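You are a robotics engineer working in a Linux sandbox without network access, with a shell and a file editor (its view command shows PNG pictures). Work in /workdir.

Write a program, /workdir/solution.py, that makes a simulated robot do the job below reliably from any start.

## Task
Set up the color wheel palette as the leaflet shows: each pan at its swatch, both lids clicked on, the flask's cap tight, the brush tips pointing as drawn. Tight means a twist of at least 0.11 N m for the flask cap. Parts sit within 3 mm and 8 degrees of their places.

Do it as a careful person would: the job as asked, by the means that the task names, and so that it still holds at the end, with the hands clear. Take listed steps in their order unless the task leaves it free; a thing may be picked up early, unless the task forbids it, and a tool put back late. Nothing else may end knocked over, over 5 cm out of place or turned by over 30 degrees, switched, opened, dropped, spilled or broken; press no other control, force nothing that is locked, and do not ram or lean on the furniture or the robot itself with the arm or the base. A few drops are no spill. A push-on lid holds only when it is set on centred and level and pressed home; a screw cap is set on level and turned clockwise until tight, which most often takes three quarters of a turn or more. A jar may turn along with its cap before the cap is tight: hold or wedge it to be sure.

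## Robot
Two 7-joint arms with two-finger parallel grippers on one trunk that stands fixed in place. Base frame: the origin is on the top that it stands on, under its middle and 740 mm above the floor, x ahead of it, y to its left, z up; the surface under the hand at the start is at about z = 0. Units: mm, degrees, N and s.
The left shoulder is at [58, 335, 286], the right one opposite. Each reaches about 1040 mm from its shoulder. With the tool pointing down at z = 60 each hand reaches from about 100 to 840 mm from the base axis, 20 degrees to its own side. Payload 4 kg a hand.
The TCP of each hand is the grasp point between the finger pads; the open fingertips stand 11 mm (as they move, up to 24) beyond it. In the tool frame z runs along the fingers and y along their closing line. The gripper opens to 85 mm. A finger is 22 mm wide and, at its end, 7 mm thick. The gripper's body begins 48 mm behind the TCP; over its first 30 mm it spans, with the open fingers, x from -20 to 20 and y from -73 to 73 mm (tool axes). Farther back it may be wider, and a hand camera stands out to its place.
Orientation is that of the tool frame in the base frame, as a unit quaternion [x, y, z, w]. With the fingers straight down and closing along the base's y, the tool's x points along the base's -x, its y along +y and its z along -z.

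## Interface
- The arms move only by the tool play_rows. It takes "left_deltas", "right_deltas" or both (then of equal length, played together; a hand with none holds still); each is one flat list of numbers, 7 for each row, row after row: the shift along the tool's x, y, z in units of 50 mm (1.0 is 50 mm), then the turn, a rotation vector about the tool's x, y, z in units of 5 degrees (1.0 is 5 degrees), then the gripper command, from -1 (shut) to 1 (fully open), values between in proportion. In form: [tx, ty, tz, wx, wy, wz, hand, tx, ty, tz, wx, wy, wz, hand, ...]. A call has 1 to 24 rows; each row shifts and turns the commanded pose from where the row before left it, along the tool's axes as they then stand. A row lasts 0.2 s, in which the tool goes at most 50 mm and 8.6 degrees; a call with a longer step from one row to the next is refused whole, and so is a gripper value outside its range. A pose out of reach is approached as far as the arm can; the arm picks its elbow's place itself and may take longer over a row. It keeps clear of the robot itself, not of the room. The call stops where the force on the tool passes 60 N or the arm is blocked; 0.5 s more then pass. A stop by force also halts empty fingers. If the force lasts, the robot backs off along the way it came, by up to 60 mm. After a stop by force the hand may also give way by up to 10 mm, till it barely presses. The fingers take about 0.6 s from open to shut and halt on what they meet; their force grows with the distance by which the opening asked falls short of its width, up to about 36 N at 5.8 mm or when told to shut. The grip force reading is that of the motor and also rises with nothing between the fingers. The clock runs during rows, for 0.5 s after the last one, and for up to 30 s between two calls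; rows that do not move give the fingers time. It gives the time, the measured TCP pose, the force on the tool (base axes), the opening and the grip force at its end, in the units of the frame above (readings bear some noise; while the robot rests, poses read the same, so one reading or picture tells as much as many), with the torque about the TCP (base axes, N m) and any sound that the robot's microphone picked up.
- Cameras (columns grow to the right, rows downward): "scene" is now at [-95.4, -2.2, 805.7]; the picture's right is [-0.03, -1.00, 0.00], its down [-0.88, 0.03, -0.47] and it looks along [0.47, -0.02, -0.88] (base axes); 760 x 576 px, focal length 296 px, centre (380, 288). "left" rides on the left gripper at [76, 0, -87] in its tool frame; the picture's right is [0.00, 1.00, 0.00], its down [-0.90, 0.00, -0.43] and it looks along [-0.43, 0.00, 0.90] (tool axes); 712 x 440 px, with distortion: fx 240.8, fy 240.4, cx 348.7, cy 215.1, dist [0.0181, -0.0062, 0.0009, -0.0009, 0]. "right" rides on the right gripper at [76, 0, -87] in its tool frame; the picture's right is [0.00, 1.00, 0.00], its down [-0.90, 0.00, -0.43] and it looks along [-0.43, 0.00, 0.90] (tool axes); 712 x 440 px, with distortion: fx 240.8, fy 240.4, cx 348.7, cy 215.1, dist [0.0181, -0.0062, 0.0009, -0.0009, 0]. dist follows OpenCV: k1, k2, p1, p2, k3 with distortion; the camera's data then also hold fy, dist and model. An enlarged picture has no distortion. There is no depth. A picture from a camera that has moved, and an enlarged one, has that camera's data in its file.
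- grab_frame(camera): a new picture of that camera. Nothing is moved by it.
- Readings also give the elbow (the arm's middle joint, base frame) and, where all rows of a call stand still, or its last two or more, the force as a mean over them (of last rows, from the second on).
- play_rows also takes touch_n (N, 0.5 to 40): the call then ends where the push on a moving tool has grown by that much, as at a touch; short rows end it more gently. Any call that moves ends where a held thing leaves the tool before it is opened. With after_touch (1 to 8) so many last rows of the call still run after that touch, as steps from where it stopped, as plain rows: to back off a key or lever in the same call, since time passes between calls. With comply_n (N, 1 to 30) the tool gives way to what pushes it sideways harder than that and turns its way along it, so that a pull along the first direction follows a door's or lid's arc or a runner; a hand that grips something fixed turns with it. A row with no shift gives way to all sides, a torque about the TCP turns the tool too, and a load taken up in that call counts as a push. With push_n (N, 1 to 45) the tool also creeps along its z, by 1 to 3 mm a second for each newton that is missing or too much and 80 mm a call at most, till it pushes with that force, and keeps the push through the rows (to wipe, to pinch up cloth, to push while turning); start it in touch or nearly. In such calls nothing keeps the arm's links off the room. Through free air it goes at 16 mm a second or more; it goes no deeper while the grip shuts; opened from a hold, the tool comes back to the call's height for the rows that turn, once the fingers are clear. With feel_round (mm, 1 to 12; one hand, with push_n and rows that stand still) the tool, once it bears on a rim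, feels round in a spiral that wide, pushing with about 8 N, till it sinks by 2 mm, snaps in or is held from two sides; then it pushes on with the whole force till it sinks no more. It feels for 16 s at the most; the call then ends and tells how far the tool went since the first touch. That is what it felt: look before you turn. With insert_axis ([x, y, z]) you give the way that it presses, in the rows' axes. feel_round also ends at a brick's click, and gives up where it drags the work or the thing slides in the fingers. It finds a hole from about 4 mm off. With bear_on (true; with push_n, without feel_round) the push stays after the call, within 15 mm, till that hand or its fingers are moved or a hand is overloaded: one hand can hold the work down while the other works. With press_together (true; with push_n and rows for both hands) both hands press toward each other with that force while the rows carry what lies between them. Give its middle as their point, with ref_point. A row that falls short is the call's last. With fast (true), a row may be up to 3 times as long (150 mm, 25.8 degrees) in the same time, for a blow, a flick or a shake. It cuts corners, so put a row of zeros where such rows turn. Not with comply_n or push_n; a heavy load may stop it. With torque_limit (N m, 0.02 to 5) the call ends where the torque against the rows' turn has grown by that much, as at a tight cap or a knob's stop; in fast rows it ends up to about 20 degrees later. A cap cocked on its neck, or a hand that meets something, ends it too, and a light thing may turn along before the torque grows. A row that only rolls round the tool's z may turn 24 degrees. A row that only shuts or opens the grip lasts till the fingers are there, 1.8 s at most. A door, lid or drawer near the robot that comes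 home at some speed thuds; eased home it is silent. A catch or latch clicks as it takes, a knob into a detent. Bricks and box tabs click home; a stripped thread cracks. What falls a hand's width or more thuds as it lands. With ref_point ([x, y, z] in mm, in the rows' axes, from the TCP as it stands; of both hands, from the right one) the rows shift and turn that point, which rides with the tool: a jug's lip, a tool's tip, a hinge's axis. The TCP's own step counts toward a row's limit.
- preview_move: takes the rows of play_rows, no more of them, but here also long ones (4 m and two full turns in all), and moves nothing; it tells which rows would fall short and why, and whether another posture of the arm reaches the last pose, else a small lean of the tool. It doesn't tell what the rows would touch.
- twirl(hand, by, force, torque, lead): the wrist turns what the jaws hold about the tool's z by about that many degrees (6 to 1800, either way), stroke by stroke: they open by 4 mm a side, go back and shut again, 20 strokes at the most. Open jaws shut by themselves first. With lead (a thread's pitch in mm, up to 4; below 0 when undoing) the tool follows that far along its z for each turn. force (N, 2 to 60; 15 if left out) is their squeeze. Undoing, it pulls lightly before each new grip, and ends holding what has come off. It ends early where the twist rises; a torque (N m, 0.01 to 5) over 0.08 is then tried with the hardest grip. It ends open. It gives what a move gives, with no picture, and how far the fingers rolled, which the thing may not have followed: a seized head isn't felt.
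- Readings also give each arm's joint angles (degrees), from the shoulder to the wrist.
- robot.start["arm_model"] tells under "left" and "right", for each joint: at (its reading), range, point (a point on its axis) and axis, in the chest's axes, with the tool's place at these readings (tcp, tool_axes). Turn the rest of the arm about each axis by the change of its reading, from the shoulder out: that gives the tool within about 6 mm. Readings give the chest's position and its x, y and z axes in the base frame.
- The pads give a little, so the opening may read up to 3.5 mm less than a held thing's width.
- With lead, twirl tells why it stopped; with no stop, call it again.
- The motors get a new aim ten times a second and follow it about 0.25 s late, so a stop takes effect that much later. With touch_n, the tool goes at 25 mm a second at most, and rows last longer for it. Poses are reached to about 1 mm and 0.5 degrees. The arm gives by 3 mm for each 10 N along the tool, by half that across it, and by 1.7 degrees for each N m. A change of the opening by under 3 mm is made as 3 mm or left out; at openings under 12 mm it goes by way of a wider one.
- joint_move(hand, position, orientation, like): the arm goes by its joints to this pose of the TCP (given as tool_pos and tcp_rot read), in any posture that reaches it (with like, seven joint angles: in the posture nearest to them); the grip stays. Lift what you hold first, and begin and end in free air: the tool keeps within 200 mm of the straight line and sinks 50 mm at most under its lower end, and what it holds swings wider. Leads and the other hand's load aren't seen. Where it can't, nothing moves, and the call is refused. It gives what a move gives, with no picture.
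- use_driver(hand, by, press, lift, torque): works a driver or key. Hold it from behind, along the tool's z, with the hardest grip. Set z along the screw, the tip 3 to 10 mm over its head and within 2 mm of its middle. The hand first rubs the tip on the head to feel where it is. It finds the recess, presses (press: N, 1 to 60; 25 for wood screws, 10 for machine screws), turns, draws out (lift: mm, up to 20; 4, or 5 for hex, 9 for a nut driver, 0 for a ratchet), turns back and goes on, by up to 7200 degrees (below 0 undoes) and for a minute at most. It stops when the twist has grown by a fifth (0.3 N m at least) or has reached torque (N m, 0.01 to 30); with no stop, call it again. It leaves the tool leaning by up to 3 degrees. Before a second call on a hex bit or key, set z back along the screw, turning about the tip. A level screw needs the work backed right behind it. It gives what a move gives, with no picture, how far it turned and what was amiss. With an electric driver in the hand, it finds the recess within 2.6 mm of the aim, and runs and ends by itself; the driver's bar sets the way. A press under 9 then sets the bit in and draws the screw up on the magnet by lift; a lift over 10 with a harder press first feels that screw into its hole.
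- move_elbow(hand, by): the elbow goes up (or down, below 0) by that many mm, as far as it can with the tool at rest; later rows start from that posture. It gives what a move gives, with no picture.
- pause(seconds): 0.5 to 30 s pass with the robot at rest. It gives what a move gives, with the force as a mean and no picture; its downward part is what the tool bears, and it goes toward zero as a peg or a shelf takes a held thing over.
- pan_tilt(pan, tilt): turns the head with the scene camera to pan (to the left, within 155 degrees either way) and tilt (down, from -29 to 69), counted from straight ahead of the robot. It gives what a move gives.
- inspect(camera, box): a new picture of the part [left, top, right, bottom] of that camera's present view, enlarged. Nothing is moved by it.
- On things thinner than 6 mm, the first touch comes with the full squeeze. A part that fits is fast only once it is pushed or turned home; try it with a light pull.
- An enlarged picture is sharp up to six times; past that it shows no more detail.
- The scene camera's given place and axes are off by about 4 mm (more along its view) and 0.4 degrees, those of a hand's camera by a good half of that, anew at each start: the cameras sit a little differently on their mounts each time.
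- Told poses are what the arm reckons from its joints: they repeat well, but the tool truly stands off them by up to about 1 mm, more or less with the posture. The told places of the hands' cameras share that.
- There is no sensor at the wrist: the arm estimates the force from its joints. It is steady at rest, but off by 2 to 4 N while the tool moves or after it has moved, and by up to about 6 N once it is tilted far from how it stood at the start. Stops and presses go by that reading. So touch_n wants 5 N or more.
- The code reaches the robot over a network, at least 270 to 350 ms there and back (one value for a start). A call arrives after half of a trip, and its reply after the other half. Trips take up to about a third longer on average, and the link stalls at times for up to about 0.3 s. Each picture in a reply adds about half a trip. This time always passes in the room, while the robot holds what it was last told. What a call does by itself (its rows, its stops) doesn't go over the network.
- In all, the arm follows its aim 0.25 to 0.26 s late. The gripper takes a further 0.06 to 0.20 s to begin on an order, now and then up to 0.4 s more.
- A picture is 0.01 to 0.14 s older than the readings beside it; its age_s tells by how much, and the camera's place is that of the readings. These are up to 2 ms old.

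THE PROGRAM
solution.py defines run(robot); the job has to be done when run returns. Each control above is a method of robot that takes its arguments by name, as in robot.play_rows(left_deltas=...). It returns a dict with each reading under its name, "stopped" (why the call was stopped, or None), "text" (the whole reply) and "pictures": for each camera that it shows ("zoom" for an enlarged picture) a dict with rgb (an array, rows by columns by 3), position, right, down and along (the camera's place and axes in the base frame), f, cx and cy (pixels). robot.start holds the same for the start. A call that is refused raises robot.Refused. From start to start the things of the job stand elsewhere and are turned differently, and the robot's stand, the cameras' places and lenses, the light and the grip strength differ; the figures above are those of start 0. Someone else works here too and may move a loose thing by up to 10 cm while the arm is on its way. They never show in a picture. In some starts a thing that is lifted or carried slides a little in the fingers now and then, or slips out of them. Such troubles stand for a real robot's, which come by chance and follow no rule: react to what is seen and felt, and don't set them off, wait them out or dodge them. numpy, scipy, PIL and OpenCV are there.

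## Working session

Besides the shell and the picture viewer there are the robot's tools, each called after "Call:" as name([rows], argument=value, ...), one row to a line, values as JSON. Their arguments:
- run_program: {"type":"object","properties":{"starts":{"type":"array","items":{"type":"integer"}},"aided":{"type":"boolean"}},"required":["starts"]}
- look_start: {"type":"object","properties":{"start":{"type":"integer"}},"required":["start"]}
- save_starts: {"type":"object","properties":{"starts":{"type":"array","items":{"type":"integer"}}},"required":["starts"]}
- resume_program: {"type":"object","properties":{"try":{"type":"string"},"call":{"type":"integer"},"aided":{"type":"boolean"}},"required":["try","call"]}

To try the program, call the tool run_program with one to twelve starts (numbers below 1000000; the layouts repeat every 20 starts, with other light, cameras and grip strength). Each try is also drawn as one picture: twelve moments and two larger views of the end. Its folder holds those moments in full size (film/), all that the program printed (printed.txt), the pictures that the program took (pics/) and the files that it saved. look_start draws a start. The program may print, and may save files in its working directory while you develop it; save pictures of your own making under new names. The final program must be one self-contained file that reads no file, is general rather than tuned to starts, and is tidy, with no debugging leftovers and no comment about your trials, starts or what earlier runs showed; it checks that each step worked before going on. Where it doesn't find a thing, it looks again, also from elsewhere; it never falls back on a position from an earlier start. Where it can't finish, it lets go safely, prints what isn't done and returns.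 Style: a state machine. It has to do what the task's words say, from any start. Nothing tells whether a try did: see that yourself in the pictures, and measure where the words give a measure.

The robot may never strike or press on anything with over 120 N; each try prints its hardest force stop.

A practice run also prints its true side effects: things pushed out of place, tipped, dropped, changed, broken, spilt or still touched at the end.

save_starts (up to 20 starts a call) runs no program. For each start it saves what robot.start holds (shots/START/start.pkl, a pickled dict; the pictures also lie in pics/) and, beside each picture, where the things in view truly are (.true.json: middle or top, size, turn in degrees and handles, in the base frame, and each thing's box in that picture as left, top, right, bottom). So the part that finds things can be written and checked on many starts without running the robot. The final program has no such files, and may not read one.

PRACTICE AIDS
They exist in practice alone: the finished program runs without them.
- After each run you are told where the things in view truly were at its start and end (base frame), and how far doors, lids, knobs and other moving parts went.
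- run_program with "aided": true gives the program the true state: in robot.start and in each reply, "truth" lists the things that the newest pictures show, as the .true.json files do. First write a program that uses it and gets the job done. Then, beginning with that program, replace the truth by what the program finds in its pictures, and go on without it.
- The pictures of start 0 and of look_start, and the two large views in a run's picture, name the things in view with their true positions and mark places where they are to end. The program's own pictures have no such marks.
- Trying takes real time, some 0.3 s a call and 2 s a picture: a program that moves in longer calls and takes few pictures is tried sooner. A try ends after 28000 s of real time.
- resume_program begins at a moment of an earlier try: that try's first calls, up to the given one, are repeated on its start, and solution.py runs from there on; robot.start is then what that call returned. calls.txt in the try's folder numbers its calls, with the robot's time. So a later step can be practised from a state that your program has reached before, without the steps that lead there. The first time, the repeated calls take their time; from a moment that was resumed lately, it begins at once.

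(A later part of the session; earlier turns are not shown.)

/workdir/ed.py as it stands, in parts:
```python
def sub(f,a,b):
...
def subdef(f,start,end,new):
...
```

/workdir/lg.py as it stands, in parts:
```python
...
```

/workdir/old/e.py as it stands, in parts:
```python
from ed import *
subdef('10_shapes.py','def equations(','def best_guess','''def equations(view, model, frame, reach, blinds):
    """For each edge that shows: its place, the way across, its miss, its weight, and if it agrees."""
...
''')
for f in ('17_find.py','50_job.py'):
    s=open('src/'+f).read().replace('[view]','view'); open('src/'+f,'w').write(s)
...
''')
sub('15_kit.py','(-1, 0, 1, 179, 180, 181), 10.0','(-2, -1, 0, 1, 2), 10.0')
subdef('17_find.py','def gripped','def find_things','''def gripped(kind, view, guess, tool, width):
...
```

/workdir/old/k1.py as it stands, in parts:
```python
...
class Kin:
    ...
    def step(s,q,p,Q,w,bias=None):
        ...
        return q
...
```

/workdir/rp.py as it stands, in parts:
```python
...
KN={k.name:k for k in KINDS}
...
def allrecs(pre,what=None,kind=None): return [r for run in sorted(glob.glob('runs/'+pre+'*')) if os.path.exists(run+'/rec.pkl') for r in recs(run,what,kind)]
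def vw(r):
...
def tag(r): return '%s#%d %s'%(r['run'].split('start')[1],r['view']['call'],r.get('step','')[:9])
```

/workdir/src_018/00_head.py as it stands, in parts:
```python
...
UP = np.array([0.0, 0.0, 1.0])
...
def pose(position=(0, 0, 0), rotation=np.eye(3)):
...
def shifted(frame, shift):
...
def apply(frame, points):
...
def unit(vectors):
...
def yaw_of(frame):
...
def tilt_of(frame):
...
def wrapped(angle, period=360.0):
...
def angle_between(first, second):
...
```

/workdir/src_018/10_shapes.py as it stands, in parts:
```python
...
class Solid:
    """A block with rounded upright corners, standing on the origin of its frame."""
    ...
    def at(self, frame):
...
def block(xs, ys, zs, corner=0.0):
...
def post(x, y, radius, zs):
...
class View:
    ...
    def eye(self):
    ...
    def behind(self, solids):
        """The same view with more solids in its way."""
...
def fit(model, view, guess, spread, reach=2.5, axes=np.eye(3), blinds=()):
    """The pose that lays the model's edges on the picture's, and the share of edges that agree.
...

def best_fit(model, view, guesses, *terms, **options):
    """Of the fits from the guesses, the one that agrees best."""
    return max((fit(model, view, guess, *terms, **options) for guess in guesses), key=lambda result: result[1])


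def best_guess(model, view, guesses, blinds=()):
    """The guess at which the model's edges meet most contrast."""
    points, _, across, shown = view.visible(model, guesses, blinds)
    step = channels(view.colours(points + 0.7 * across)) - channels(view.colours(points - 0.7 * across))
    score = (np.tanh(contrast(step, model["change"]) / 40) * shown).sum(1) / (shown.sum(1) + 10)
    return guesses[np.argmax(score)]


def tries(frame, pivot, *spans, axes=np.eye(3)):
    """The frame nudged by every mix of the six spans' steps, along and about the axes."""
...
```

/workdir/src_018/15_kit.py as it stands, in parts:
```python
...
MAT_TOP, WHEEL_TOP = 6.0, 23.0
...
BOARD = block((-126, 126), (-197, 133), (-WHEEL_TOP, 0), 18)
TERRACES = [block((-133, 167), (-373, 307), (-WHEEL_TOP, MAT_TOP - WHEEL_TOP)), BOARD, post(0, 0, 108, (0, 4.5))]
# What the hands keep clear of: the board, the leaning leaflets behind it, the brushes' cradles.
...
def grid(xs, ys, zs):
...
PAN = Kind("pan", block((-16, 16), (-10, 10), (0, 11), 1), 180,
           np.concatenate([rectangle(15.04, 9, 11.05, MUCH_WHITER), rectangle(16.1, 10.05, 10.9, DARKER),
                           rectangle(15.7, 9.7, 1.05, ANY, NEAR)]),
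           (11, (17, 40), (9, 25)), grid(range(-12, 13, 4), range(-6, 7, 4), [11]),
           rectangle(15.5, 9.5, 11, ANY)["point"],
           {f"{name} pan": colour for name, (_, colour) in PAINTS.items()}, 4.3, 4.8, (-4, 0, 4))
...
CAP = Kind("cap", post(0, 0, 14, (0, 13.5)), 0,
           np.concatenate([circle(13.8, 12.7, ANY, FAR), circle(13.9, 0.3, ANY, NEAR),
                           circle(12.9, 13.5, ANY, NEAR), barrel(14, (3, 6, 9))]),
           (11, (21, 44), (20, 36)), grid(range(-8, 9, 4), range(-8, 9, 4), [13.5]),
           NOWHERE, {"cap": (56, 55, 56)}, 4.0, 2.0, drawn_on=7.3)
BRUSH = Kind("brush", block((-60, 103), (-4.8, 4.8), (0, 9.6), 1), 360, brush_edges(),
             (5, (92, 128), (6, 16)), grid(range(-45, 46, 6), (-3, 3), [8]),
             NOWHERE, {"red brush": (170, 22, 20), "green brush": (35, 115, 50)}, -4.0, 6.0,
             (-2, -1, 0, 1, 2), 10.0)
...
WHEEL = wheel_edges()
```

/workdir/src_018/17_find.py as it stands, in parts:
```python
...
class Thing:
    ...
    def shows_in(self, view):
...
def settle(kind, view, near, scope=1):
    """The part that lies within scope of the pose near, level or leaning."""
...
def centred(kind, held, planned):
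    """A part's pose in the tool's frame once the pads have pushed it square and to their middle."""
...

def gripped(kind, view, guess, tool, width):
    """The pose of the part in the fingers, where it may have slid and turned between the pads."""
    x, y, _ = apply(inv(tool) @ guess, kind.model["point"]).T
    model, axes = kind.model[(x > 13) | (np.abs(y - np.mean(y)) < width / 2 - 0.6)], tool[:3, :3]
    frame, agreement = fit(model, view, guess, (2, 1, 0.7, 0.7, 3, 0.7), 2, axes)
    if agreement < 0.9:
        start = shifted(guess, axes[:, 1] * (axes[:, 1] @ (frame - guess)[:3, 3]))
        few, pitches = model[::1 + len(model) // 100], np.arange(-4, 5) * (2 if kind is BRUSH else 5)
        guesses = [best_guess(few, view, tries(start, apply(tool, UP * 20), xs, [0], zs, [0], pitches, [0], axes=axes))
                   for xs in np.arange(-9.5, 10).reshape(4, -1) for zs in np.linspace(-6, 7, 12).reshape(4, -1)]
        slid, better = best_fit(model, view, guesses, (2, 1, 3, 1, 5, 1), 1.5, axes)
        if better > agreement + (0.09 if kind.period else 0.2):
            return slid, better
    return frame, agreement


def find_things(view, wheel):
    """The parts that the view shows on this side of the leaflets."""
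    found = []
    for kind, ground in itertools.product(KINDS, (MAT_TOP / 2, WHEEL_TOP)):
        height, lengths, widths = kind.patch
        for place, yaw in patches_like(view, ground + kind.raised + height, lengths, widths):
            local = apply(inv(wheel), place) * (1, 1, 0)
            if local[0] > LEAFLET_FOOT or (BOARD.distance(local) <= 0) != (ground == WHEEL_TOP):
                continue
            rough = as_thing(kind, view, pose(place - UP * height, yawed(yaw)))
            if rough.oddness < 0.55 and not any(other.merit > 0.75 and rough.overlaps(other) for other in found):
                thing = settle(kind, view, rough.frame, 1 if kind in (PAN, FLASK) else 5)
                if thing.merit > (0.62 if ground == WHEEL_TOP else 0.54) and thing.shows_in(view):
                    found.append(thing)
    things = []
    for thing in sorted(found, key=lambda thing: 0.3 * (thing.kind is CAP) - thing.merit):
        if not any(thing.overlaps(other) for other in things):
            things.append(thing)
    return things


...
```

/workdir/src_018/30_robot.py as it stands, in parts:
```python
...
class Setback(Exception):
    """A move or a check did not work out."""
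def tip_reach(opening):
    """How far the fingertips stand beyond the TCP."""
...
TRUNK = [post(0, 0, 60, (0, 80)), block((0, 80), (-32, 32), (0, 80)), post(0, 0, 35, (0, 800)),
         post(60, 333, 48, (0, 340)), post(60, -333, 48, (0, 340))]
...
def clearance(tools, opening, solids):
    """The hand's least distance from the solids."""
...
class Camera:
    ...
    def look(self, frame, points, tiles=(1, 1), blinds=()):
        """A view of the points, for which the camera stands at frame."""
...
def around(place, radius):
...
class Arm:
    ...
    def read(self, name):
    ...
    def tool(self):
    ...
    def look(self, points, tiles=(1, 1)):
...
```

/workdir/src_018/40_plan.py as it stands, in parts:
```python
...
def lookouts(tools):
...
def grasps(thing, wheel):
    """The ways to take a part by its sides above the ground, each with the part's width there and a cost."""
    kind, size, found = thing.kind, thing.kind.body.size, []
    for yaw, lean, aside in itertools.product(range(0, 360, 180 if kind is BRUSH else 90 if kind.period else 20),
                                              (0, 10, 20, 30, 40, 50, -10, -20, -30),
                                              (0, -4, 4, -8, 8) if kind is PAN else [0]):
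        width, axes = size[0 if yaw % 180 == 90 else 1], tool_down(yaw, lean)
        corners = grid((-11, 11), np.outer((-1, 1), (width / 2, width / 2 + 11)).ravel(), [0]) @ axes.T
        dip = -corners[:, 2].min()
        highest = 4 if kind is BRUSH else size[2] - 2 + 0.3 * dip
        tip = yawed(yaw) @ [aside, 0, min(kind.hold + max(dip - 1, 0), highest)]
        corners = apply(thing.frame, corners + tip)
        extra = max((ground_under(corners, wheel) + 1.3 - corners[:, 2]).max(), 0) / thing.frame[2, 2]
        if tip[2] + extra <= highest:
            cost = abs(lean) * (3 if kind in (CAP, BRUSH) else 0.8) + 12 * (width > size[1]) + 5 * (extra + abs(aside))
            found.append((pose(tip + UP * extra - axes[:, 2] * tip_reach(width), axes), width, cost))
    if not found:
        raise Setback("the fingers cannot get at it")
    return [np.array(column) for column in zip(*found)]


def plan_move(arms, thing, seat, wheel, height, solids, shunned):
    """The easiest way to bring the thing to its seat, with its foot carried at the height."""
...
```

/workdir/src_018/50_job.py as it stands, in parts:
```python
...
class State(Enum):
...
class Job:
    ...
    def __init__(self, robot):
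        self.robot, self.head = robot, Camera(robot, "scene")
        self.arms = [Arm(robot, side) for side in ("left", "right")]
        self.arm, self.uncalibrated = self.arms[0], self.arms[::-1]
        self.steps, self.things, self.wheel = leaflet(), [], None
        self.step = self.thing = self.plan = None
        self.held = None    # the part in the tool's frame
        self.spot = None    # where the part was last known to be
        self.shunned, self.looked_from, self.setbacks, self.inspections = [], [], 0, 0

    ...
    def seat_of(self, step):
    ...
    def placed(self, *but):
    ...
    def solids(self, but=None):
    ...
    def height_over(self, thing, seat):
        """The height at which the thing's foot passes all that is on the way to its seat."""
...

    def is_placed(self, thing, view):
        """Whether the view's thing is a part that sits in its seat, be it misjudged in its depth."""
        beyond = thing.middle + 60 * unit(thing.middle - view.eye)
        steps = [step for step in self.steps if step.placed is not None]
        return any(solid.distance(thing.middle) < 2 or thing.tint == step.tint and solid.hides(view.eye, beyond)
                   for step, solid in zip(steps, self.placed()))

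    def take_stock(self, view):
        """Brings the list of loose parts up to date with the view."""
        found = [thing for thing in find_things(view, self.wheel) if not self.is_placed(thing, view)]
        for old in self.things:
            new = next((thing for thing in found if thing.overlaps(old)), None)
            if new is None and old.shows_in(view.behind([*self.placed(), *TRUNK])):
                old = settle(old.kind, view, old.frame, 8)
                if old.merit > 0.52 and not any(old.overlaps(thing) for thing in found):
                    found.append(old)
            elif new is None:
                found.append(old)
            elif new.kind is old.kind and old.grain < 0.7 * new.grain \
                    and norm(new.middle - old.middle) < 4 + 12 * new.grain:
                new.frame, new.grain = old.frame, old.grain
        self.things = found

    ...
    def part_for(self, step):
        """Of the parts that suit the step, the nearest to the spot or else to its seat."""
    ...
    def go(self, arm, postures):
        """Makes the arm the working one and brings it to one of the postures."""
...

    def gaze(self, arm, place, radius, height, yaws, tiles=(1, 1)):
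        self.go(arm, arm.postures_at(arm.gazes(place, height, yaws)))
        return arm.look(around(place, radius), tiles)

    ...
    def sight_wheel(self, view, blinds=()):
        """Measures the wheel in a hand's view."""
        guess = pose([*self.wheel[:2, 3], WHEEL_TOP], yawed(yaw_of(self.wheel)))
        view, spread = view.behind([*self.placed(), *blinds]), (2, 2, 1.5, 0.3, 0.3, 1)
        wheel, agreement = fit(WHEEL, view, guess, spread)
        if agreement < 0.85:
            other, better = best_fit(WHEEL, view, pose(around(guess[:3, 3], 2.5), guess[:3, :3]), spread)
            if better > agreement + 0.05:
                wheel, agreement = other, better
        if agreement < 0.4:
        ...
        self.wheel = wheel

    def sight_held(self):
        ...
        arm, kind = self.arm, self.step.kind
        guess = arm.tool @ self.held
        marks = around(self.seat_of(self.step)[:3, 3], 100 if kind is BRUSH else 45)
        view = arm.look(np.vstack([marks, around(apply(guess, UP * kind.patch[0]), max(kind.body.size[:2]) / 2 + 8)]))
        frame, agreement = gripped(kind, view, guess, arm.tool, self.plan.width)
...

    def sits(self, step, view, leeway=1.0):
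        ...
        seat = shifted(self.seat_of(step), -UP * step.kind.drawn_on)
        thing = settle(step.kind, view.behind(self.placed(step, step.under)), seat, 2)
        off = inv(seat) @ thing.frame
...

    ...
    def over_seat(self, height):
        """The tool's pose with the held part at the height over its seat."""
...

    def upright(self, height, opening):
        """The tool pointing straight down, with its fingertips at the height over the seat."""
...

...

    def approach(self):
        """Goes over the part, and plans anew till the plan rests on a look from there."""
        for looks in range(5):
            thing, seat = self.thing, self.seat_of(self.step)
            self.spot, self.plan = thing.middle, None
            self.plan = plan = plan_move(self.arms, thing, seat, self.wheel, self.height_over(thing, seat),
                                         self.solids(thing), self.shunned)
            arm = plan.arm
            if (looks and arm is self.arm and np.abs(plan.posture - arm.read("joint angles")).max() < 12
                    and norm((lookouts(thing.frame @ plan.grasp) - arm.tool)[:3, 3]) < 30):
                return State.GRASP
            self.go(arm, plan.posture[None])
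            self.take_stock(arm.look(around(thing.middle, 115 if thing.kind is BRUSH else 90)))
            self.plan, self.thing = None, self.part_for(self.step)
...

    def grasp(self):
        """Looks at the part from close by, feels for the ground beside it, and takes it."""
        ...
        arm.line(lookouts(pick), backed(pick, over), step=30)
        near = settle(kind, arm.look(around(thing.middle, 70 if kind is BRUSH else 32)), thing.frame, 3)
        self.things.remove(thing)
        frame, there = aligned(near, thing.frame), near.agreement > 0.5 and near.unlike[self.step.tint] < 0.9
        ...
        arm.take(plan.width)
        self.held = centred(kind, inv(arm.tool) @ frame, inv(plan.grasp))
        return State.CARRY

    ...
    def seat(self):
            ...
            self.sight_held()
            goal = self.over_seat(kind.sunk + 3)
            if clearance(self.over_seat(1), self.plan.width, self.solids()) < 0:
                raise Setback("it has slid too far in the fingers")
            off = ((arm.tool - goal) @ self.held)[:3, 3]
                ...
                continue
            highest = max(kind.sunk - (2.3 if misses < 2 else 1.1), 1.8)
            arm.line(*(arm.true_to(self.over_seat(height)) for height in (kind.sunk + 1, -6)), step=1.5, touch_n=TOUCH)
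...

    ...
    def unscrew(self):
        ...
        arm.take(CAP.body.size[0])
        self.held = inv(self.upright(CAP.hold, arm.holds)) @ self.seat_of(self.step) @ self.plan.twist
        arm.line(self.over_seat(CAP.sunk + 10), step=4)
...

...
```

```bash
cd /workdir && python lg.py 018_start67 "ultramarine pan" SEAT,GRASP | grep -v "find_wheel" | sed -n '1,26p' | grep -v "^ wheel"| cut -c1-150; python lg.py 018_start65 "umber pan" | grep -v "find_wheel" | grep -v "^ wheel\|^ #"| cut -c1-170; grep "sits umber" runs/018_start65/log.txt
```

```text
== GRASP ultramarine pan (real 170 cpu 21)
 #148 l n5 p[364.0, 348.0, 53.4] F[-2.1, 0.0, -0.4] w45.9 t258
 near [364.15 348.41 4.99] yaw -0.2 tilt 0.0 agr 1.00 odd 0.06 moved [-0.1 0.2 0.3] 0.0 vs ultramarin [ 0.1 1.4 -1.5]
 #150 l n1 p[364.4, 348.3, 43.2] F[-2.0, -0.5, -0.6] w45.9 t259
 #151 l n4 {'touch_n': 7.0} p[364.8, 348.6, 27.7] F[-1.0, 0.3, 1.4] w45.9 t261
 #152 l n1 p[363.5, 348.1, 32.4] F[-1.1, -0.1, -0.7] w45.9 t262
 #153 l n1 p[363.6, 348.2, 32.5] F[-1.2, -0.1, -0.4] w31.9 t264
== SEAT ultramarine pan (real 176 cpu 21)
 held [-1.99 0.01 26.41] dr [-0.1 -1.4 0.1] d [-1.86 0.01 -1.1 ] agr 0.90
 off seat [-1. 1.96 26.55] r[ 1.4 -0.3 -0.5]
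 #157 l n1 p[252.0, 122.0, 59.8] F[-0.8, 0.4, -1.0] w31.6 t270
 #158 l n3 p[252.7, 123.1, 56.1] F[-0.8, 0.1, -0.8] w31.6 t272
 held [-1.37 -0.07 25.52] dr [-0. 0.4 -0. ] d [ 0.62 -0.08 -0.9 ] agr 0.87
 off seat [0.69 0.18 7.5 ] r[-0.2 -0.4 -0.2]
 #160 l n10 {'touch_n': 7.0} p[252.0, 123.3, 51.7] F[-1.3, -0.1, 0.2] w31.6 t275 stop row 6 (left hand): TOUCH
 down [0.03 0.41 3.1 ] r[-0.1 -0.5 -0.2]
 #161 l n6 {'touch_n': 9.0} p[252.5, 123.3, 51.7] F[-1.0, 0.1, 0.6] w31.6 t277 stop row 5 (left hand): TOUCH
 down [0.45 0.48 3.1 ] r[ 0.1 -0.3 -0.2]
 #162 l n1 p[251.6, 123.0, 55.7] F[-2.1, -0.4, -0.5] w31.6 t278
 held [-0.71 -0.11 24.82] dr [-0. 0.8 -0. ] d [ 0.66 -0.04 -0.7 ] agr 0.83
 off seat [-0.42 -0.58 7.9 ] r[-0.7 -0.3 -0.2]
 #164 l n10 {'touch_n': 7.0} p[252.3, 123.0, 51.7] F[-1.8, 0.3, 0.7] w31.6 t281 stop row 6 (left hand): TOUCH
 down [ 0.28 -0.23 3.91] r[ 0.1 -0.3 -0.2]
== APPROACH umber pan (real 240 cpu 27)
 plan left thing [174.64 220.38 0.17] yaw 149.8 tilt 0.0 agr 0.98 odd 0.01 vs umber whol [ 0.6 0.4 -0.3] lean -20 w 20/34 spin -60 h 50 q [-14. 37. -75. 122. 27. 69. -47.
 plan left thing [174.57 220.13 -0.17] yaw 149.8 tilt 0.6 agr 1.00 odd 0.02 vs umber whol [ 0.6 0.2 -0.7] lean -20 w 20/34 spin -60 h 50 q [-16. 37. -75. 122. 27. 69. -46
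== GRASP umber pan (real 244 cpu 27)
 near [174.5 220.38 -0.19] yaw 149.8 tilt 0.0 agr 1.00 odd 0.01 moved [-0.1 0.2 -0. ] 0.6 vs umber whol [ 0.5 0.4 -0.7]
== CARRY umber pan (real 248 cpu 27)
== SEAT umber pan (real 250 cpu 27)
 held [ 2. -1.05 31.22] dr [-0.1 0.1 -0. ] d [-0.8 -1.05 -0.02] agr 0.97
 off seat [ 1.44 0.57 25.5 ] r[ 0.4 -0.1 -0.3]
 held [ 2.4 -0.66 31.38] dr [-0.1 0. -0.1] d [0.4 0.39 0.16] agr 1.00
 off seat [-0.13 0.98 6.68] r[ 0.5 0.1 -0.2]
 down [-0.64 -0.13 1.08] r[ 0.5 0.1 -0.2]
 down [-0.64 -0.13 1.08] r[ 0.5 0.1 -0.2]
== RELEASE umber pan (real 255 cpu 27)
== VERIFY umber pan (real 255 cpu 27)
 sits umber pan True [-0.06 -0.51 -0.64] yaw -0.1 tilt 0.2 agr 0.95 unlike 0.08
== CHOOSE umber pan (real 256 cpu 27)
== SEARCH umber pan (real 612 cpu 69)
== CHOOSE umber pan (real 620 cpu 72)
== APPROACH umber pan (real 620 cpu 72)
 plan left thing [343.78 11.06 22.62] yaw 89.8 tilt 0.0 agr 1.00 odd 0.02 vs umber whol [ 3.8 1.1 -0.9] lean -0 w 20/28 spin 0 h 65 q [ 9. 42. -65. 101. 42. 65. 3.]
 plan left thing [341.35 12.52 21.78] yaw 89.8 tilt 6.1 agr 0.91 odd 0.03 vs umber whol [ 1.4 1.9 -1.7] lean -0 w 20/28 spin 0 h 65 q [ 16. 45. -62. 94. 42. 74. 1.]
== GRASP umber pan (real 625 cpu 73)
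 near [341.35 11.8 22.65] yaw 89.9 tilt 11.5 agr 0.83 odd 0.09 moved [-0. -0.7 0.9] 17.6 vs umber whol [ 1.4 2.9 -1. ]
!! SETBACK GRASP it is not where it was seen
== RECOVER umber pan (real 627 cpu 73)
== SEARCH umber pan (real 628 cpu 73)
== CHOOSE umber pan (real 633 cpu 75)
== APPROACH umber pan (real 633 cpu 75)
 plan left thing [341.35 11.8 22.65] yaw 89.9 tilt 11.5 agr 1.00 odd 0.02 vs umber whol [ 1.4 2.9 -1. ] lean -10 w 20/28 spin 0 h 65 q [ 6. 41. -66. 103. 41. 63. 4.]
 plan left thing [341.35 11.8 22.65] yaw 89.9 tilt 11.5 agr 0.97 odd 0.02 vs umber whol [ 1.4 2.9 -1. ] lean -10 w 20/28 spin 0 h 65 q [ 6. 41. -66. 103. 41. 63. 4.]
== GRASP umber pan (real 637 cpu 76)
 near [341.29 10.51 22.44] yaw 89.8 tilt 6.4 agr 0.79 odd 0.15 moved [-0.1 -1.3 -0.2] 5.2 vs umber whol [ 1.3 1.1 -1.1]
== CARRY umber pan (real 640 cpu 76)
== SEAT umber pan (real 642 cpu 76)
 held [ 0.76 -0.04 30.51] dr [-0.2 -6.2 0.1] d [-0.26 -0.04 -0.15] agr 1.00
 off seat [-0.3 0.31 41.69] r[ 0.3 -6.2 0.4]
 held [ 0.72 -0.19 30.46] dr [-0.1 0.2 -0.1] d [-0.04 -0.14 -0.04] agr 0.77
 off seat [ 0.07 -0.42 7.65] r[0.1 0. 0.3]
 down [ 0.06 -0.52 -0.35] r[0.1 0. 0.3]
 down [ 0.06 -0.52 -0.35] r[0.1 0. 0.3]
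== RELEASE umber pan (real 647 cpu 76)
== VERIFY umber pan (real 647 cpu 76)
 sits umber pan True [-0.05 -0.51 -0.84] yaw 0.2 tilt 0.2 agr 1.00 unlike 0.15
== CHOOSE umber pan (real 648 cpu 76)
  sits umber pan True [-0.06 -0.51 -0.64] yaw -0.1 tilt 0.2 agr 0.95 unlike 0.08
  sits umber pan False [-6.4   1.76  3.48] yaw -8.6 tilt 19.1 agr 1.00 unlike 0.02
  sits umber pan False [-0.24 -0.75 -0.66] yaw -0.1 tilt 0.1 agr 1.00 unlike 1.44
  sits umber pan False [ 2.52 -0.33 -1.23] yaw 1.8 tilt 18.6 agr 0.97 unlike 0.02
  sits umber pan True [-0.05 -0.51 -0.84] yaw 0.2 tilt 0.2 agr 1.00 unlike 0.15
  sits umber pan True [-2.26  1.15  2.04] yaw 0.0 tilt 3.3 agr 0.97 unlike 0.10
```

```bash
cd /workdir && cat > b4.py <<'E'
from rp import *
import time
from multiprocessing import Pool
def gripped2(kind, view, guess, tool, width):
    x, y, _ = apply(inv(tool) @ guess, kind.model["point"]).T
    model, axes = kind.model[(x > 13) | (np.abs(y - np.mean(y)) < width / 2 - 0.6)], tool[:3, :3]
    frame, agreement = fit(model, view, guess, (2, 1, 0.7, 0.7, 3, 0.7), 2, axes)
    shift = (frame - guess)[:3, 3] @ axes
    margin = 0 if norm(shift[::2]) > 2.5 else 0.09 if kind.period else 0.2
    if agreement + margin <= 1:
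        start = shifted(guess, axes[:, 1] * shift[1])
        few, pitches = model[::1 + len(model) // 100], np.arange(-4, 5) * (2 if kind is BRUSH else 5)
        guesses = [best_guess(few, view, tries(start, apply(tool, UP * 20), xs, [0], zs, [0], pitches, [0], axes=axes))
                   for xs in np.arange(-9.5, 10).reshape(4, -1) for zs in np.linspace(-6, 7, 12).reshape(4, -1)]
        slid, better = best_fit(model, view, guesses, (2, 1, 3, 1, 5, 1), 1.5, axes)
        if better > agreement + margin:
            return slid, better
    return frame, agreement
W=dict(pan=20,cup=36,lid=42,flask=38,cap=28,brush=9.6)
def one(a):
    i,r=a; k=KN[r['kind']]; v=vw(r); rng=np.random.default_rng(i); tool=r['tool']; T=r['out'][0]
    w=W[k.name]
    if k is PAN and abs((inv(tool)@T)[1,0])>0.5: w=32
    y0=(inv(tool)@T)[1,3]; ang=rng.uniform(0,6.28); d=rng.uniform(2,5)
    g=tries(T,apply(tool,UP*20),[d*np.cos(ang)],[-y0],[d*np.sin(ang)],[0],[rng.uniform(-1,1)*(2 if k is BRUSH else 5)],[0],axes=tool[:3,:3])[0]
    o=[]
    for fn in (gripped,gripped2):
        t=time.time(); f,a=fn(k,v,g,tool,w); t=time.time()-t
        o.append((norm((f-T)[:2,3]),a,t,abs((f-T)[2,3])))
    return k.name,tag(r),r['out'][1],o
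if __name__=='__main__':
    R=[r for p in ('018',) for r in allrecs(p,'held') if r['out'][1]>0.7]
    first={}
    for r in R: first.setdefault((r['run'],r['step']),r)
    R=[r for i,r in enumerate(first.values()) if norm((r['out'][0]-r['guess'])[:3,3])<1.8]
    with Pool(2) as p: O=p.map(one,list(enumerate(R)),10)
    for k in W:
        A=np.array([o[3] for o in O if o[0]==k])
        for j in range(2):
            a=A[:,j]; print(k,len(a),'v',j,'xy err pct',np.percentile(a[:,0],[50,75,90,100]).round(1),'z',np.percentile(a[:,3],[50,75,90,100]).round(1),'t %.2f'%a[:,2].mean())
    D=np.array([(inv(r['tool'])@(r['out'][0]-r['guess']))[:3,3] for r in first.values()]); print(np.sort(norm(D[:,::2],axis=1))[-25:].round(1),len(D))
E
OMP_NUM_THREADS=1 python b4.py
```

```text
pan 132 v 0 xy err pct [0.5 0.9 1.6 2.9] z [0.6 0.9 1.7 3.4] t 0.20
pan 132 v 1 xy err pct [0.5 0.8 1.5 2.9] z [0.5 0.9 1.5 3.4] t 0.22
cup 24 v 0 xy err pct [0.2 2.7 3.4 5.6] z [0.2 0.8 2.7 3.1] t 0.22
cup 24 v 1 xy err pct [0.2 2.7 3.4 5.6] z [0.2 0.8 2.7 3.1] t 0.22
lid 23 v 0 xy err pct [0.3 0.7 1.3 2.3] z [0.6 1.  1.6 3.3] t 0.18
lid 23 v 1 xy err pct [0.3 0.7 1.3 2.3] z [0.6 1.  1.6 3.3] t 0.16
flask 11 v 0 xy err pct [0.1 0.1 0.2 0.3] z [0.2 0.3 0.5 0.8] t 0.23
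flask 11 v 1 xy err pct [0.1 0.1 0.2 0.3] z [0.2 0.3 0.5 0.8] t 0.23
cap 12 v 0 xy err pct [0.4 0.8 1.2 1.3] z [0.5 1.  1.7 4.6] t 0.18
cap 12 v 1 xy err pct [0.4 0.8 1.2 1.3] z [0.5 1.  1.7 4.6] t 0.16
brush 21 v 0 xy err pct [0.8 1.2 1.7 2.2] z [2.3 3.5 5.7 6.2] t 0.09
brush 21 v 1 xy err pct [0.9 1.3 2.  2.3] z [2.8 4.5 6.  6.3] t 0.12
[1.4 1.4 1.4 1.4 1.4 1.5 1.5 1.5 1.5 1.6 1.7 1.8 1.9 1.9 1.9 2.  2.1 2.2 2.2 2.3 2.5 3.1 3.6 3.7 5.3] 240
```

```bash
cd /workdir && cat > b4.py <<'E'
from rp import *
import time
from multiprocessing import Pool
def cands(kind, view, guess, tool, width):
    x, y, _ = apply(inv(tool) @ guess, kind.model["point"]).T
    model, axes = kind.model[(x > 13) | (np.abs(y - np.mean(y)) < width / 2 - 0.6)], tool[:3, :3]
    frame, agreement = fit(model, view, guess, (2, 1, 0.7, 0.7, 3, 0.7), 2, axes)
    shift = (frame - guess)[:3, 3] @ axes
    start = shifted(guess, axes[:, 1] * shift[1])
    few, pitches = model[::1 + len(model) // 100], np.arange(-4, 5) * (2 if kind is BRUSH else 5)
    guesses = [best_guess(few, view, tries(start, apply(tool, UP * 20), xs, [0], zs, [0], pitches, [0], axes=axes))
               for xs in np.arange(-9.5, 10).reshape(4, -1) for zs in np.linspace(-6, 7, 12).reshape(4, -1)]
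    return [(frame,agreement),*(fit(model, view, g, (2, 1, 3, 1, 5, 1), 1.5, axes) for g in guesses)]
W=dict(pan=20,cup=36,lid=42,flask=38,cap=28,brush=9.6)
def one(a):
    i,r=a; k=KN[r['kind']]; v=vw(r); rng=np.random.default_rng(i); tool=r['tool']; T=r['out'][0]
    w=W[k.name]
    if k is PAN and abs((inv(tool)@T)[1,0])>0.5: w=32
    y0=(inv(tool)@T)[1,3]; ang=rng.uniform(0,6.28); d=rng.uniform(2,6)
    g=tries(T,apply(tool,UP*20),[d*np.cos(ang)],[-y0],[d*np.sin(ang)],[0],[rng.uniform(-1,1)*(2 if k is BRUSH else 7)],[0],axes=tool[:3,:3])[0]
    return k.name,T,v.eye,[(G,cands(k,v,G,tool,w)) for G in (g,r['guess'])]
if __name__=='__main__':
    R=[r for p in ('017','018',) for r in allrecs(p,'held') if r['out'][1]>0.7]
    first={}
    for r in R: first.setdefault((r['run'],r['step']),r)
    R=[r for i,r in enumerate(first.values()) if norm((r['out'][0]-r['guess'])[:3,3])<1.8 and (r['kind']!='pan' or i%2)]
    with Pool(2) as p: O=p.map(one,list(enumerate(R)),10)
    pickle.dump(O,open('cands.pkl','wb'))
E
OMP_NUM_THREADS=1 python b4.py; cat > b9.py <<'E'
from rp import *
O=pickle.load(open('cands.pkl','rb'))
def old(k,G,C,eye):
    b=max(C[1:],key=lambda c:c[1])
    return b if C[0][1]<0.9 and b[1]>C[0][1]+(0.09 if KN[k].period else 0.2) else C[0]
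def pen(m,a,b):
    def f(k,G,C,eye):
        ray=unit(G[:3,3]-eye)
        return max([(c[0],c[1]-m*(i>0)-a*abs((c[0]-G)[:3,3]@ray)-b*angle_between(c[0],G)) for i,c in enumerate(C)],key=lambda c:c[1])
    return f
for name,fn in [('old',old)]+[((m,a,b),pen(m,a,b)) for m,a,b in ((.05,0,0),(.05,.01,0.002),(.05,.02,.002),(.03,.03,.003),(.08,.01,.002))]:
    print(name)
    for k in KN:
        o=[[ (fn(k,G,C,eye)[0]-T)[:3,3] for G,C in cases] for kk,T,eye,cases in O if kk==k]; o=np.array(o)
        print('  %5s slid xy'%k,np.percentile(norm(o[:,0,:2],axis=1),[50,75,90,100]).round(1),'z',np.percentile(abs(o[:,0,2]),[50,90]).round(1),'| unslid',np.sort(norm(o[:,1],axis=1))[-3:].round(1))
E
python b9.py
```

```text
old
    pan slid xy [0.4 0.7 1.5 6.2] z [0.4 1.4] | unslid [0.  0.  0.1]
    cup slid xy [0.2 1.4 2.  4.4] z [0.2 1. ] | unslid [0. 0. 0.]
    lid slid xy [0.3 0.8 1.8 2.4] z [0.4 2.2] | unslid [0. 0. 0.]
  flask slid xy [0.1 0.1 0.2 0.7] z [0.2 0.6] | unslid [0. 0. 0.]
    cap slid xy [0.3 0.6 0.9 7.2] z [0.5 3.4] | unslid [0. 0. 0.]
  brush slid xy [0.8 1.  1.6 2.9] z [1.9 5. ] | unslid [0. 0. 0.]
(0.05, 0, 0)
    pan slid xy [0.3 0.7 1.5 6.2] z [0.4 1.3] | unslid [0.  0.1 3.5]
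    cup slid xy [0.2 1.5 2.2 4.4] z [0.2 1. ] | unslid [0.  1.6 2.5]
    lid slid xy [0.3 0.6 1.4 2.4] z [0.3 1. ] | unslid [1.6 3.5 3.8]
  flask slid xy [0.1 0.1 0.2 0.7] z [0.2 0.6] | unslid [0. 0. 0.]
    cap slid xy [0.3 0.6 0.7 7.2] z [0.5 4.2] | unslid [0. 0. 0.]
  brush slid xy [0.8 1.1 1.6 2.9] z [2. 5.] | unslid [0. 0. 0.]
(0.05, 0.01, 0.002)
    pan slid xy [0.6 1.  1.5 6.2] z [0.5 1.4] | unslid [0.  0.  0.1]
    cup slid xy [0.2 1.5 2.2 4.4] z [0.2 1. ] | unslid [0.  0.  1.6]
    lid slid xy [0.3 0.6 0.7 2.4] z [0.4 1. ] | unslid [0.  0.4 1.6]
  flask slid xy [0.1 0.1 0.2 0.7] z [0.2 0.4] | unslid [0. 0. 0.]
    cap slid xy [0.3 0.5 0.7 3.3] z [0.4 1.1] | unslid [0. 0. 0.]
  brush slid xy [0.7 0.9 1.2 2.9] z [1.7 4.1] | unslid [0. 0. 0.]
(0.05, 0.02, 0.002)
    pan slid xy [0.6 1.1 1.5 4.5] z [0.5 1.5] | unslid [0.  0.  0.1]
    cup slid xy [0.2 1.5 2.2 4.4] z [0.2 0.9] | unslid [0.  0.  1.6]
    lid slid xy [0.3 0.6 0.7 2.4] z [0.4 1. ] | unslid [0.  0.  0.4]
  flask slid xy [0.1 0.1 0.2 0.7] z [0.2 0.4] | unslid [0. 0. 0.]
    cap slid xy [0.2 0.4 0.6 3.3] z [0.3 0.9] | unslid [0. 0. 0.]
  brush slid xy [0.7 0.9 1.2 1.6] z [1.9 3.8] | unslid [0. 0. 0.]
(0.03, 0.03, 0.003)
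    pan slid xy [0.6 1.2 1.5 4.5] z [0.6 1.5] | unslid [0.  0.1 0.3]
    cup slid xy [0.2 1.5 2.2 4.4] z [0.2 0.9] | unslid [0.  0.  1.6]
    lid slid xy [0.3 0.6 0.9 4.5] z [0.4 1. ] | unslid [0.  0.4 0.4]
  flask slid xy [0.1 0.1 0.2 0.7] z [0.2 0.7] | unslid [0. 0. 0.]
    cap slid xy [0.3 0.4 0.8 3.3] z [0.4 2.7] | unslid [0. 0. 0.]
  brush slid xy [0.7 1.  1.3 1.7] z [1.9 4.1] | unslid [0.  0.7 2.7]
(0.08, 0.01, 0.002)
    pan slid xy [0.6 1.1 1.7 6.2] z [0.6 2. ] | unslid [0.  0.  0.1]
    cup slid xy [0.2 1.5 2.2 4.4] z [0.2 1. ] | unslid [0. 0. 0.]
    lid slid xy [0.3 0.6 0.7 2.4] z [0.4 1. ] | unslid [0.  0.  0.4]
  flask slid xy [0.1 0.1 0.2 0.7] z [0.2 0.4] | unslid [0. 0. 0.]
    cap slid xy [0.3 0.5 0.7 3.3] z [0.4 1.1] | unslid [0. 0. 0.]
  brush slid xy [0.7 0.9 1.2 2.9] z [1.7 3.9] | unslid [0. 0. 0.]
```

```bash
cd /workdir && python - <<'E'
from ed import *
subdef('17_find.py','def gripped(','def find_things(','''def gripped(kind, view, guess, tool, width):
    """The pose of the part in the fingers, where it may have slid and turned between the pads, and its agreement."""
    def worth(result):
        """The agreement, less something for a shift in depth, which the picture hardly shows."""
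        return result[1] - 0.015 * abs((result[0] - guess)[:3, 3] @ unit(guess[:3, 3] - view.eye))

    x, y, _ = apply(inv(tool) @ guess, kind.model["point"]).T
    model, axes = kind.model[(x > 13) | (np.abs(y - np.mean(y)) < width / 2 - 0.6)], tool[:3, :3]
    stayed = fit(model, view, guess, (2, 1, 0.7, 0.7, 3, 0.7), 2, axes)
    if worth(stayed) > 0.93:
        return stayed
    start = shifted(guess, axes[:, 1] * (axes[:, 1] @ (stayed[0] - guess)[:3, 3]))
    few, pitches = model[::1 + len(model) // 100], np.arange(-4, 5) * (2 if kind is BRUSH else 5)
    guesses = [best_guess(few, view, tries(start, apply(tool, UP * 20), xs, [0], zs, [0], pitches, [0], axes=axes))
               for xs in np.arange(-9.5, 10).reshape(4, -1) for zs in np.linspace(-6, 7, 12).reshape(4, -1)]
    slid = max((fit(model, view, each, (2, 1, 3, 1, 5, 1), 1.5, axes) for each in guesses), key=worth)
    return slid if worth(slid) > worth(stayed) + 0.05 else stayed


''')
subdef('10_shapes.py','def best_fit(','def best_guess(','')
sub('50_job.py','''            other, better = best_fit(WHEEL, view, pose(around(guess[:3, 3], 2.5), guess[:3, :3]), spread)
''','''            other, better = max((fit(WHEEL, view, shifted(guess, shift), spread) for shift in around(0, 2.5)),
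                                key=lambda result: result[1])
''')
sub('15_kit.py','''TERRACES = [block((-133, 167), (-373, 307), (-WHEEL_TOP, MAT_TOP - WHEEL_TOP)), BOARD, post(0, 0, 108, (0, 4.5))]''',
'''WELLS = post(0, 0, 108, (0, 4.5))
TERRACES = [block((-133, 167), (-373, 307), (-WHEEL_TOP, MAT_TOP - WHEEL_TOP)), BOARD, WELLS]''')
sub('50_job.py','''    def is_placed(self, thing, view):''','''    def screened(self, view, *but):
        """The view with the rims of the wells and the placed parts in its way."""
        return view.behind([WELLS.at(self.wheel), *self.placed(*but)])

    def is_placed(self, thing, view):''')
sub('50_job.py','''        found = [thing for thing in find_things(view, self.wheel) if not self.is_placed(thing, view)]
''','''        view = self.screened(view, *(step.under for step in self.steps if step.placed is None))
        found = [thing for thing in find_things(view, self.wheel) if not self.is_placed(thing, view)]
''')
sub('50_job.py','old.shows_in(view.behind([*self.placed(), *TRUNK]))','old.shows_in(view.behind([*self.placed(), *TRUNK]))')
sub('50_job.py','view.behind(self.placed(step, step.under)), seat, 2)','self.screened(view, step, step.under), seat, 2)')
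sub('50_job.py','''        near = settle(kind, arm.look(around(thing.middle, 70 if kind is BRUSH else 32)), thing.frame, 3)
''','''        view = arm.look(around(thing.middle, 70 if kind is BRUSH else 32))
        near = settle(kind, self.screened(view, self.step.under), thing.frame, 3)
''')
sub('50_job.py','''        self.held = None    # the part in the tool's frame
''','''        self.taken = self.held = None    # the part in the tool's frame, as it was taken and as it was last seen
''')
sub('50_job.py','''        guess = arm.tool @ self.held
''','''        guess = arm.tool @ self.taken
''')
sub('50_job.py','max(kind.body.size[:2]) / 2 + 8)]))','max(kind.body.size[:2]) / 2 + 14)]))')
sub('50_job.py','''        self.held = centred(kind''','''        self.taken = self.held = centred(kind''')
sub('50_job.py','''        self.held = inv(self.upright(CAP.hold''','''        self.taken = self.held = inv(self.upright(CAP.hold''')
subdef('50_job.py','    def approach(self):','    def grasp(self):','''    def approach(self):
        """Goes over the part, looks at it from there, and plans anew."""
        self.head_for_part()
        self.take_stock(self.arm.look(around(self.spot, 115 if self.step.kind is BRUSH else 90)))
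        self.plan, self.thing = None, self.part_for(self.step)
        if self.thing is None:
            return State.SEARCH
        if norm(self.thing.middle - self.spot) > 130:
            raise Setback("it is not where it was seen")
        self.head_for_part()
        return State.GRASP

''')
sub('50_job.py','''    def gaze(self, arm''','''    def head_for_part(self):
        """Plans the part's move, and brings the hand to where that begins."""
        thing, seat = self.thing, self.seat_of(self.step)
        self.spot = thing.middle
        self.plan = plan = plan_move(self.arms, thing, seat, self.wheel, self.height_over(thing, seat),
                                     self.solids(thing), self.shunned)
        if (plan.arm is not self.arm or np.abs(plan.posture - plan.arm.read("joint angles")).max() > 12
                or norm((lookouts(thing.frame @ plan.grasp) - plan.arm.tool)[:3, 3]) > 30):
            self.go(plan.arm, plan.posture[None])

    def gaze(self, arm''')
sub('50_job.py','''    def upright(self, height''','''    def height_on_rim(self):
        """The held part's height over its seat when the fingertips stand on a rim as high as the seat is deep."""
        tips = grid((-11, 11), [0], [tip_reach(self.plan.width)])
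        return self.step.kind.sunk - apply(inv(self.held), tips)[:, 2].min()

    def upright(self, height''')
sub('50_job.py','''            goal = self.over_seat(kind.sunk + 3)
            if clearance(self.over_seat(1), self.plan.width, self.solids()) < 0:
''','''            goal, lowest = self.over_seat(kind.sunk + 3), max(self.height_on_rim(), 1) if kind is PAN else 1
            if lowest > kind.sunk + 1.2 or clearance(self.over_seat(lowest), self.plan.width, self.solids()) < 0:
''')
sub('50_job.py','highest = max(kind.sunk - (2.3 if misses < 2 else 1.1), 1.8)','highest = max(kind.sunk - (2.3 if misses < 2 else 1.1), lowest + 0.8)')
sub('40_plan.py','''            cost = abs(lean) * (3 if kind in (CAP, BRUSH) else 0.8) + 12 * (width > size[1]) + 5 * (extra + abs(aside))
''','''            cost = (abs(lean) * (3 if kind in (CAP, BRUSH) else 0.8 if lean > 0 else 1.2) + 12 * (width > size[1])
                    + 5 * (extra + abs(aside)))
''')
E
cat > b10.py <<'E'
from rp import *
from multiprocessing import Pool
def one(r):
    k=KN[r['kind']]; v=vw(r).behind([Solid(*b) for b in r['placed']]); seat=shifted(r['seat'],-UP*k.drawn_on); o=[]
    for vv in (v,v.behind([WELLS.at(r['wheel'])])):
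        t=settle(k,vv,seat,2); off=inv(seat)@t.frame
        turned = abs(wrapped(yaw_of(off), k.period)) if k.period else 0
        o+=[max(norm(off[:2, 3]) / 2, abs(off[2, 3]) / 1.8, tilt_of(off) / 5, turned / 5),t.agreement,tilt_of(off)]
    return [v.eye[2]>230,*o]
if __name__=='__main__':
    R=allrecs('018','sits')
    with Pool(2) as p: O=np.array(p.map(one,R,10))
    for k in KN:
        for far in (0,1):
            A=O[[r['kind']==k for r in R]]; A=A[A[:,0]==far]
            if len(A): print(k,far,len(A),'old >1,>2',(A[:,1]>1).sum(),(A[:,1]>2).sum(),np.percentile(A[:,2],[0,10,50]).round(2),'new',(A[:,4]>1).sum(),(A[:,4]>2).sum(),np.percentile(A[:,5],[0,10,50]).round(2))
    for r,o in zip(R,O):
        if o[4]>(2 if o[0] else 1): print(tag(r),o.round(2))
E
OMP_NUM_THREADS=1 python b10.py
```

```text
pan 0 145 old >1,>2 0 0 [0.79 0.92 1.  ] new 0 0 [0.85 0.99 1.  ]
pan 1 164 old >1,>2 17 7 [0.73 0.91 0.99] new 10 2 [0.68 0.91 1.  ]
cup 0 24 old >1,>2 2 1 [0.79 0.87 0.96] new 2 1 [0.81 0.87 0.98]
cup 1 2 old >1,>2 0 0 [0.99 0.99 0.99] new 0 0 [0.99 0.99 0.99]
lid 0 24 old >1,>2 0 0 [0.93 0.95 0.98] new 0 0 [0.93 0.95 0.98]
lid 1 26 old >1,>2 0 0 [0.94 0.97 1.  ] new 0 0 [0.94 0.97 1.  ]
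flask 0 12 old >1,>2 0 0 [0.92 0.94 0.97] new 0 0 [0.92 0.94 0.97]
cap 0 12 old >1,>2 1 0 [0.91 0.91 0.92] new 1 0 [0.91 0.91 0.92]
cap 1 13 old >1,>2 0 0 [0.98 1.   1.  ] new 0 0 [0.98 1.   1.  ]
brush 0 24 old >1,>2 0 0 [0.9  0.95 0.97] new 0 0 [0.9  0.95 0.97]
brush 1 26 old >1,>2 0 0 [0.95 0.95 0.97] new 0 0 [0.95 0.95 0.97]
43#376 right cup [ 0.    2.6   0.92 13.01  2.6   0.92 13.01]
44#468 violet pa [ 1.    0.65  0.91  0.03  4.02  1.   20.08]
46#298 left cup [0.   1.92 0.98 9.1  1.92 0.98 9.1 ]
50#505 flask's c [0.   1.19 0.98 5.95 1.19 0.98 5.95]
65#515 umber pan [ 1.    3.73  0.97 18.63  3.76  0.97 18.79]
```

```bash
cd /workdir; ls; wc -l src/*.py; cat mk.sh
```

```text
a3.py
a4.py
a6.py
a8.py
a9.py
b1.py
b10.py
b2.py
b3.py
b4.py
b5.py
b6.py
b7.py
b8.py
b9.py
c1.py
cands.pkl
col.pkl
d0.txt
d1.txt
d8.py
dd.py
dev.py
dv.py
ed.py
lay.pkl
lg.py
lib0.py
lib1.py
mk.sh
off0.pkl
old
p2.py
p3.py
p4.py
p5.py
pics
rec0.pkl
rec1.pkl
rp.py
runs
s1.py
shots
solution.py
src
src_016
src_018
start0
tile.py
tilt.pkl
v
   91 src/00_head.py
  245 src/10_shapes.py
  143 src/15_kit.py
  239 src/17_find.py
   73 src/20_chain.py
  221 src/30_robot.py
  123 src/40_plan.py
  481 src/50_job.py
 1616 total
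#!/bin/sh
# mk.sh [dev|extra files]: builds solution.py
cd /workdir; cat src/*.py "$@" > solution.py; python -m pyflakes solution.py 2>/dev/null; python -c "import solution"
```

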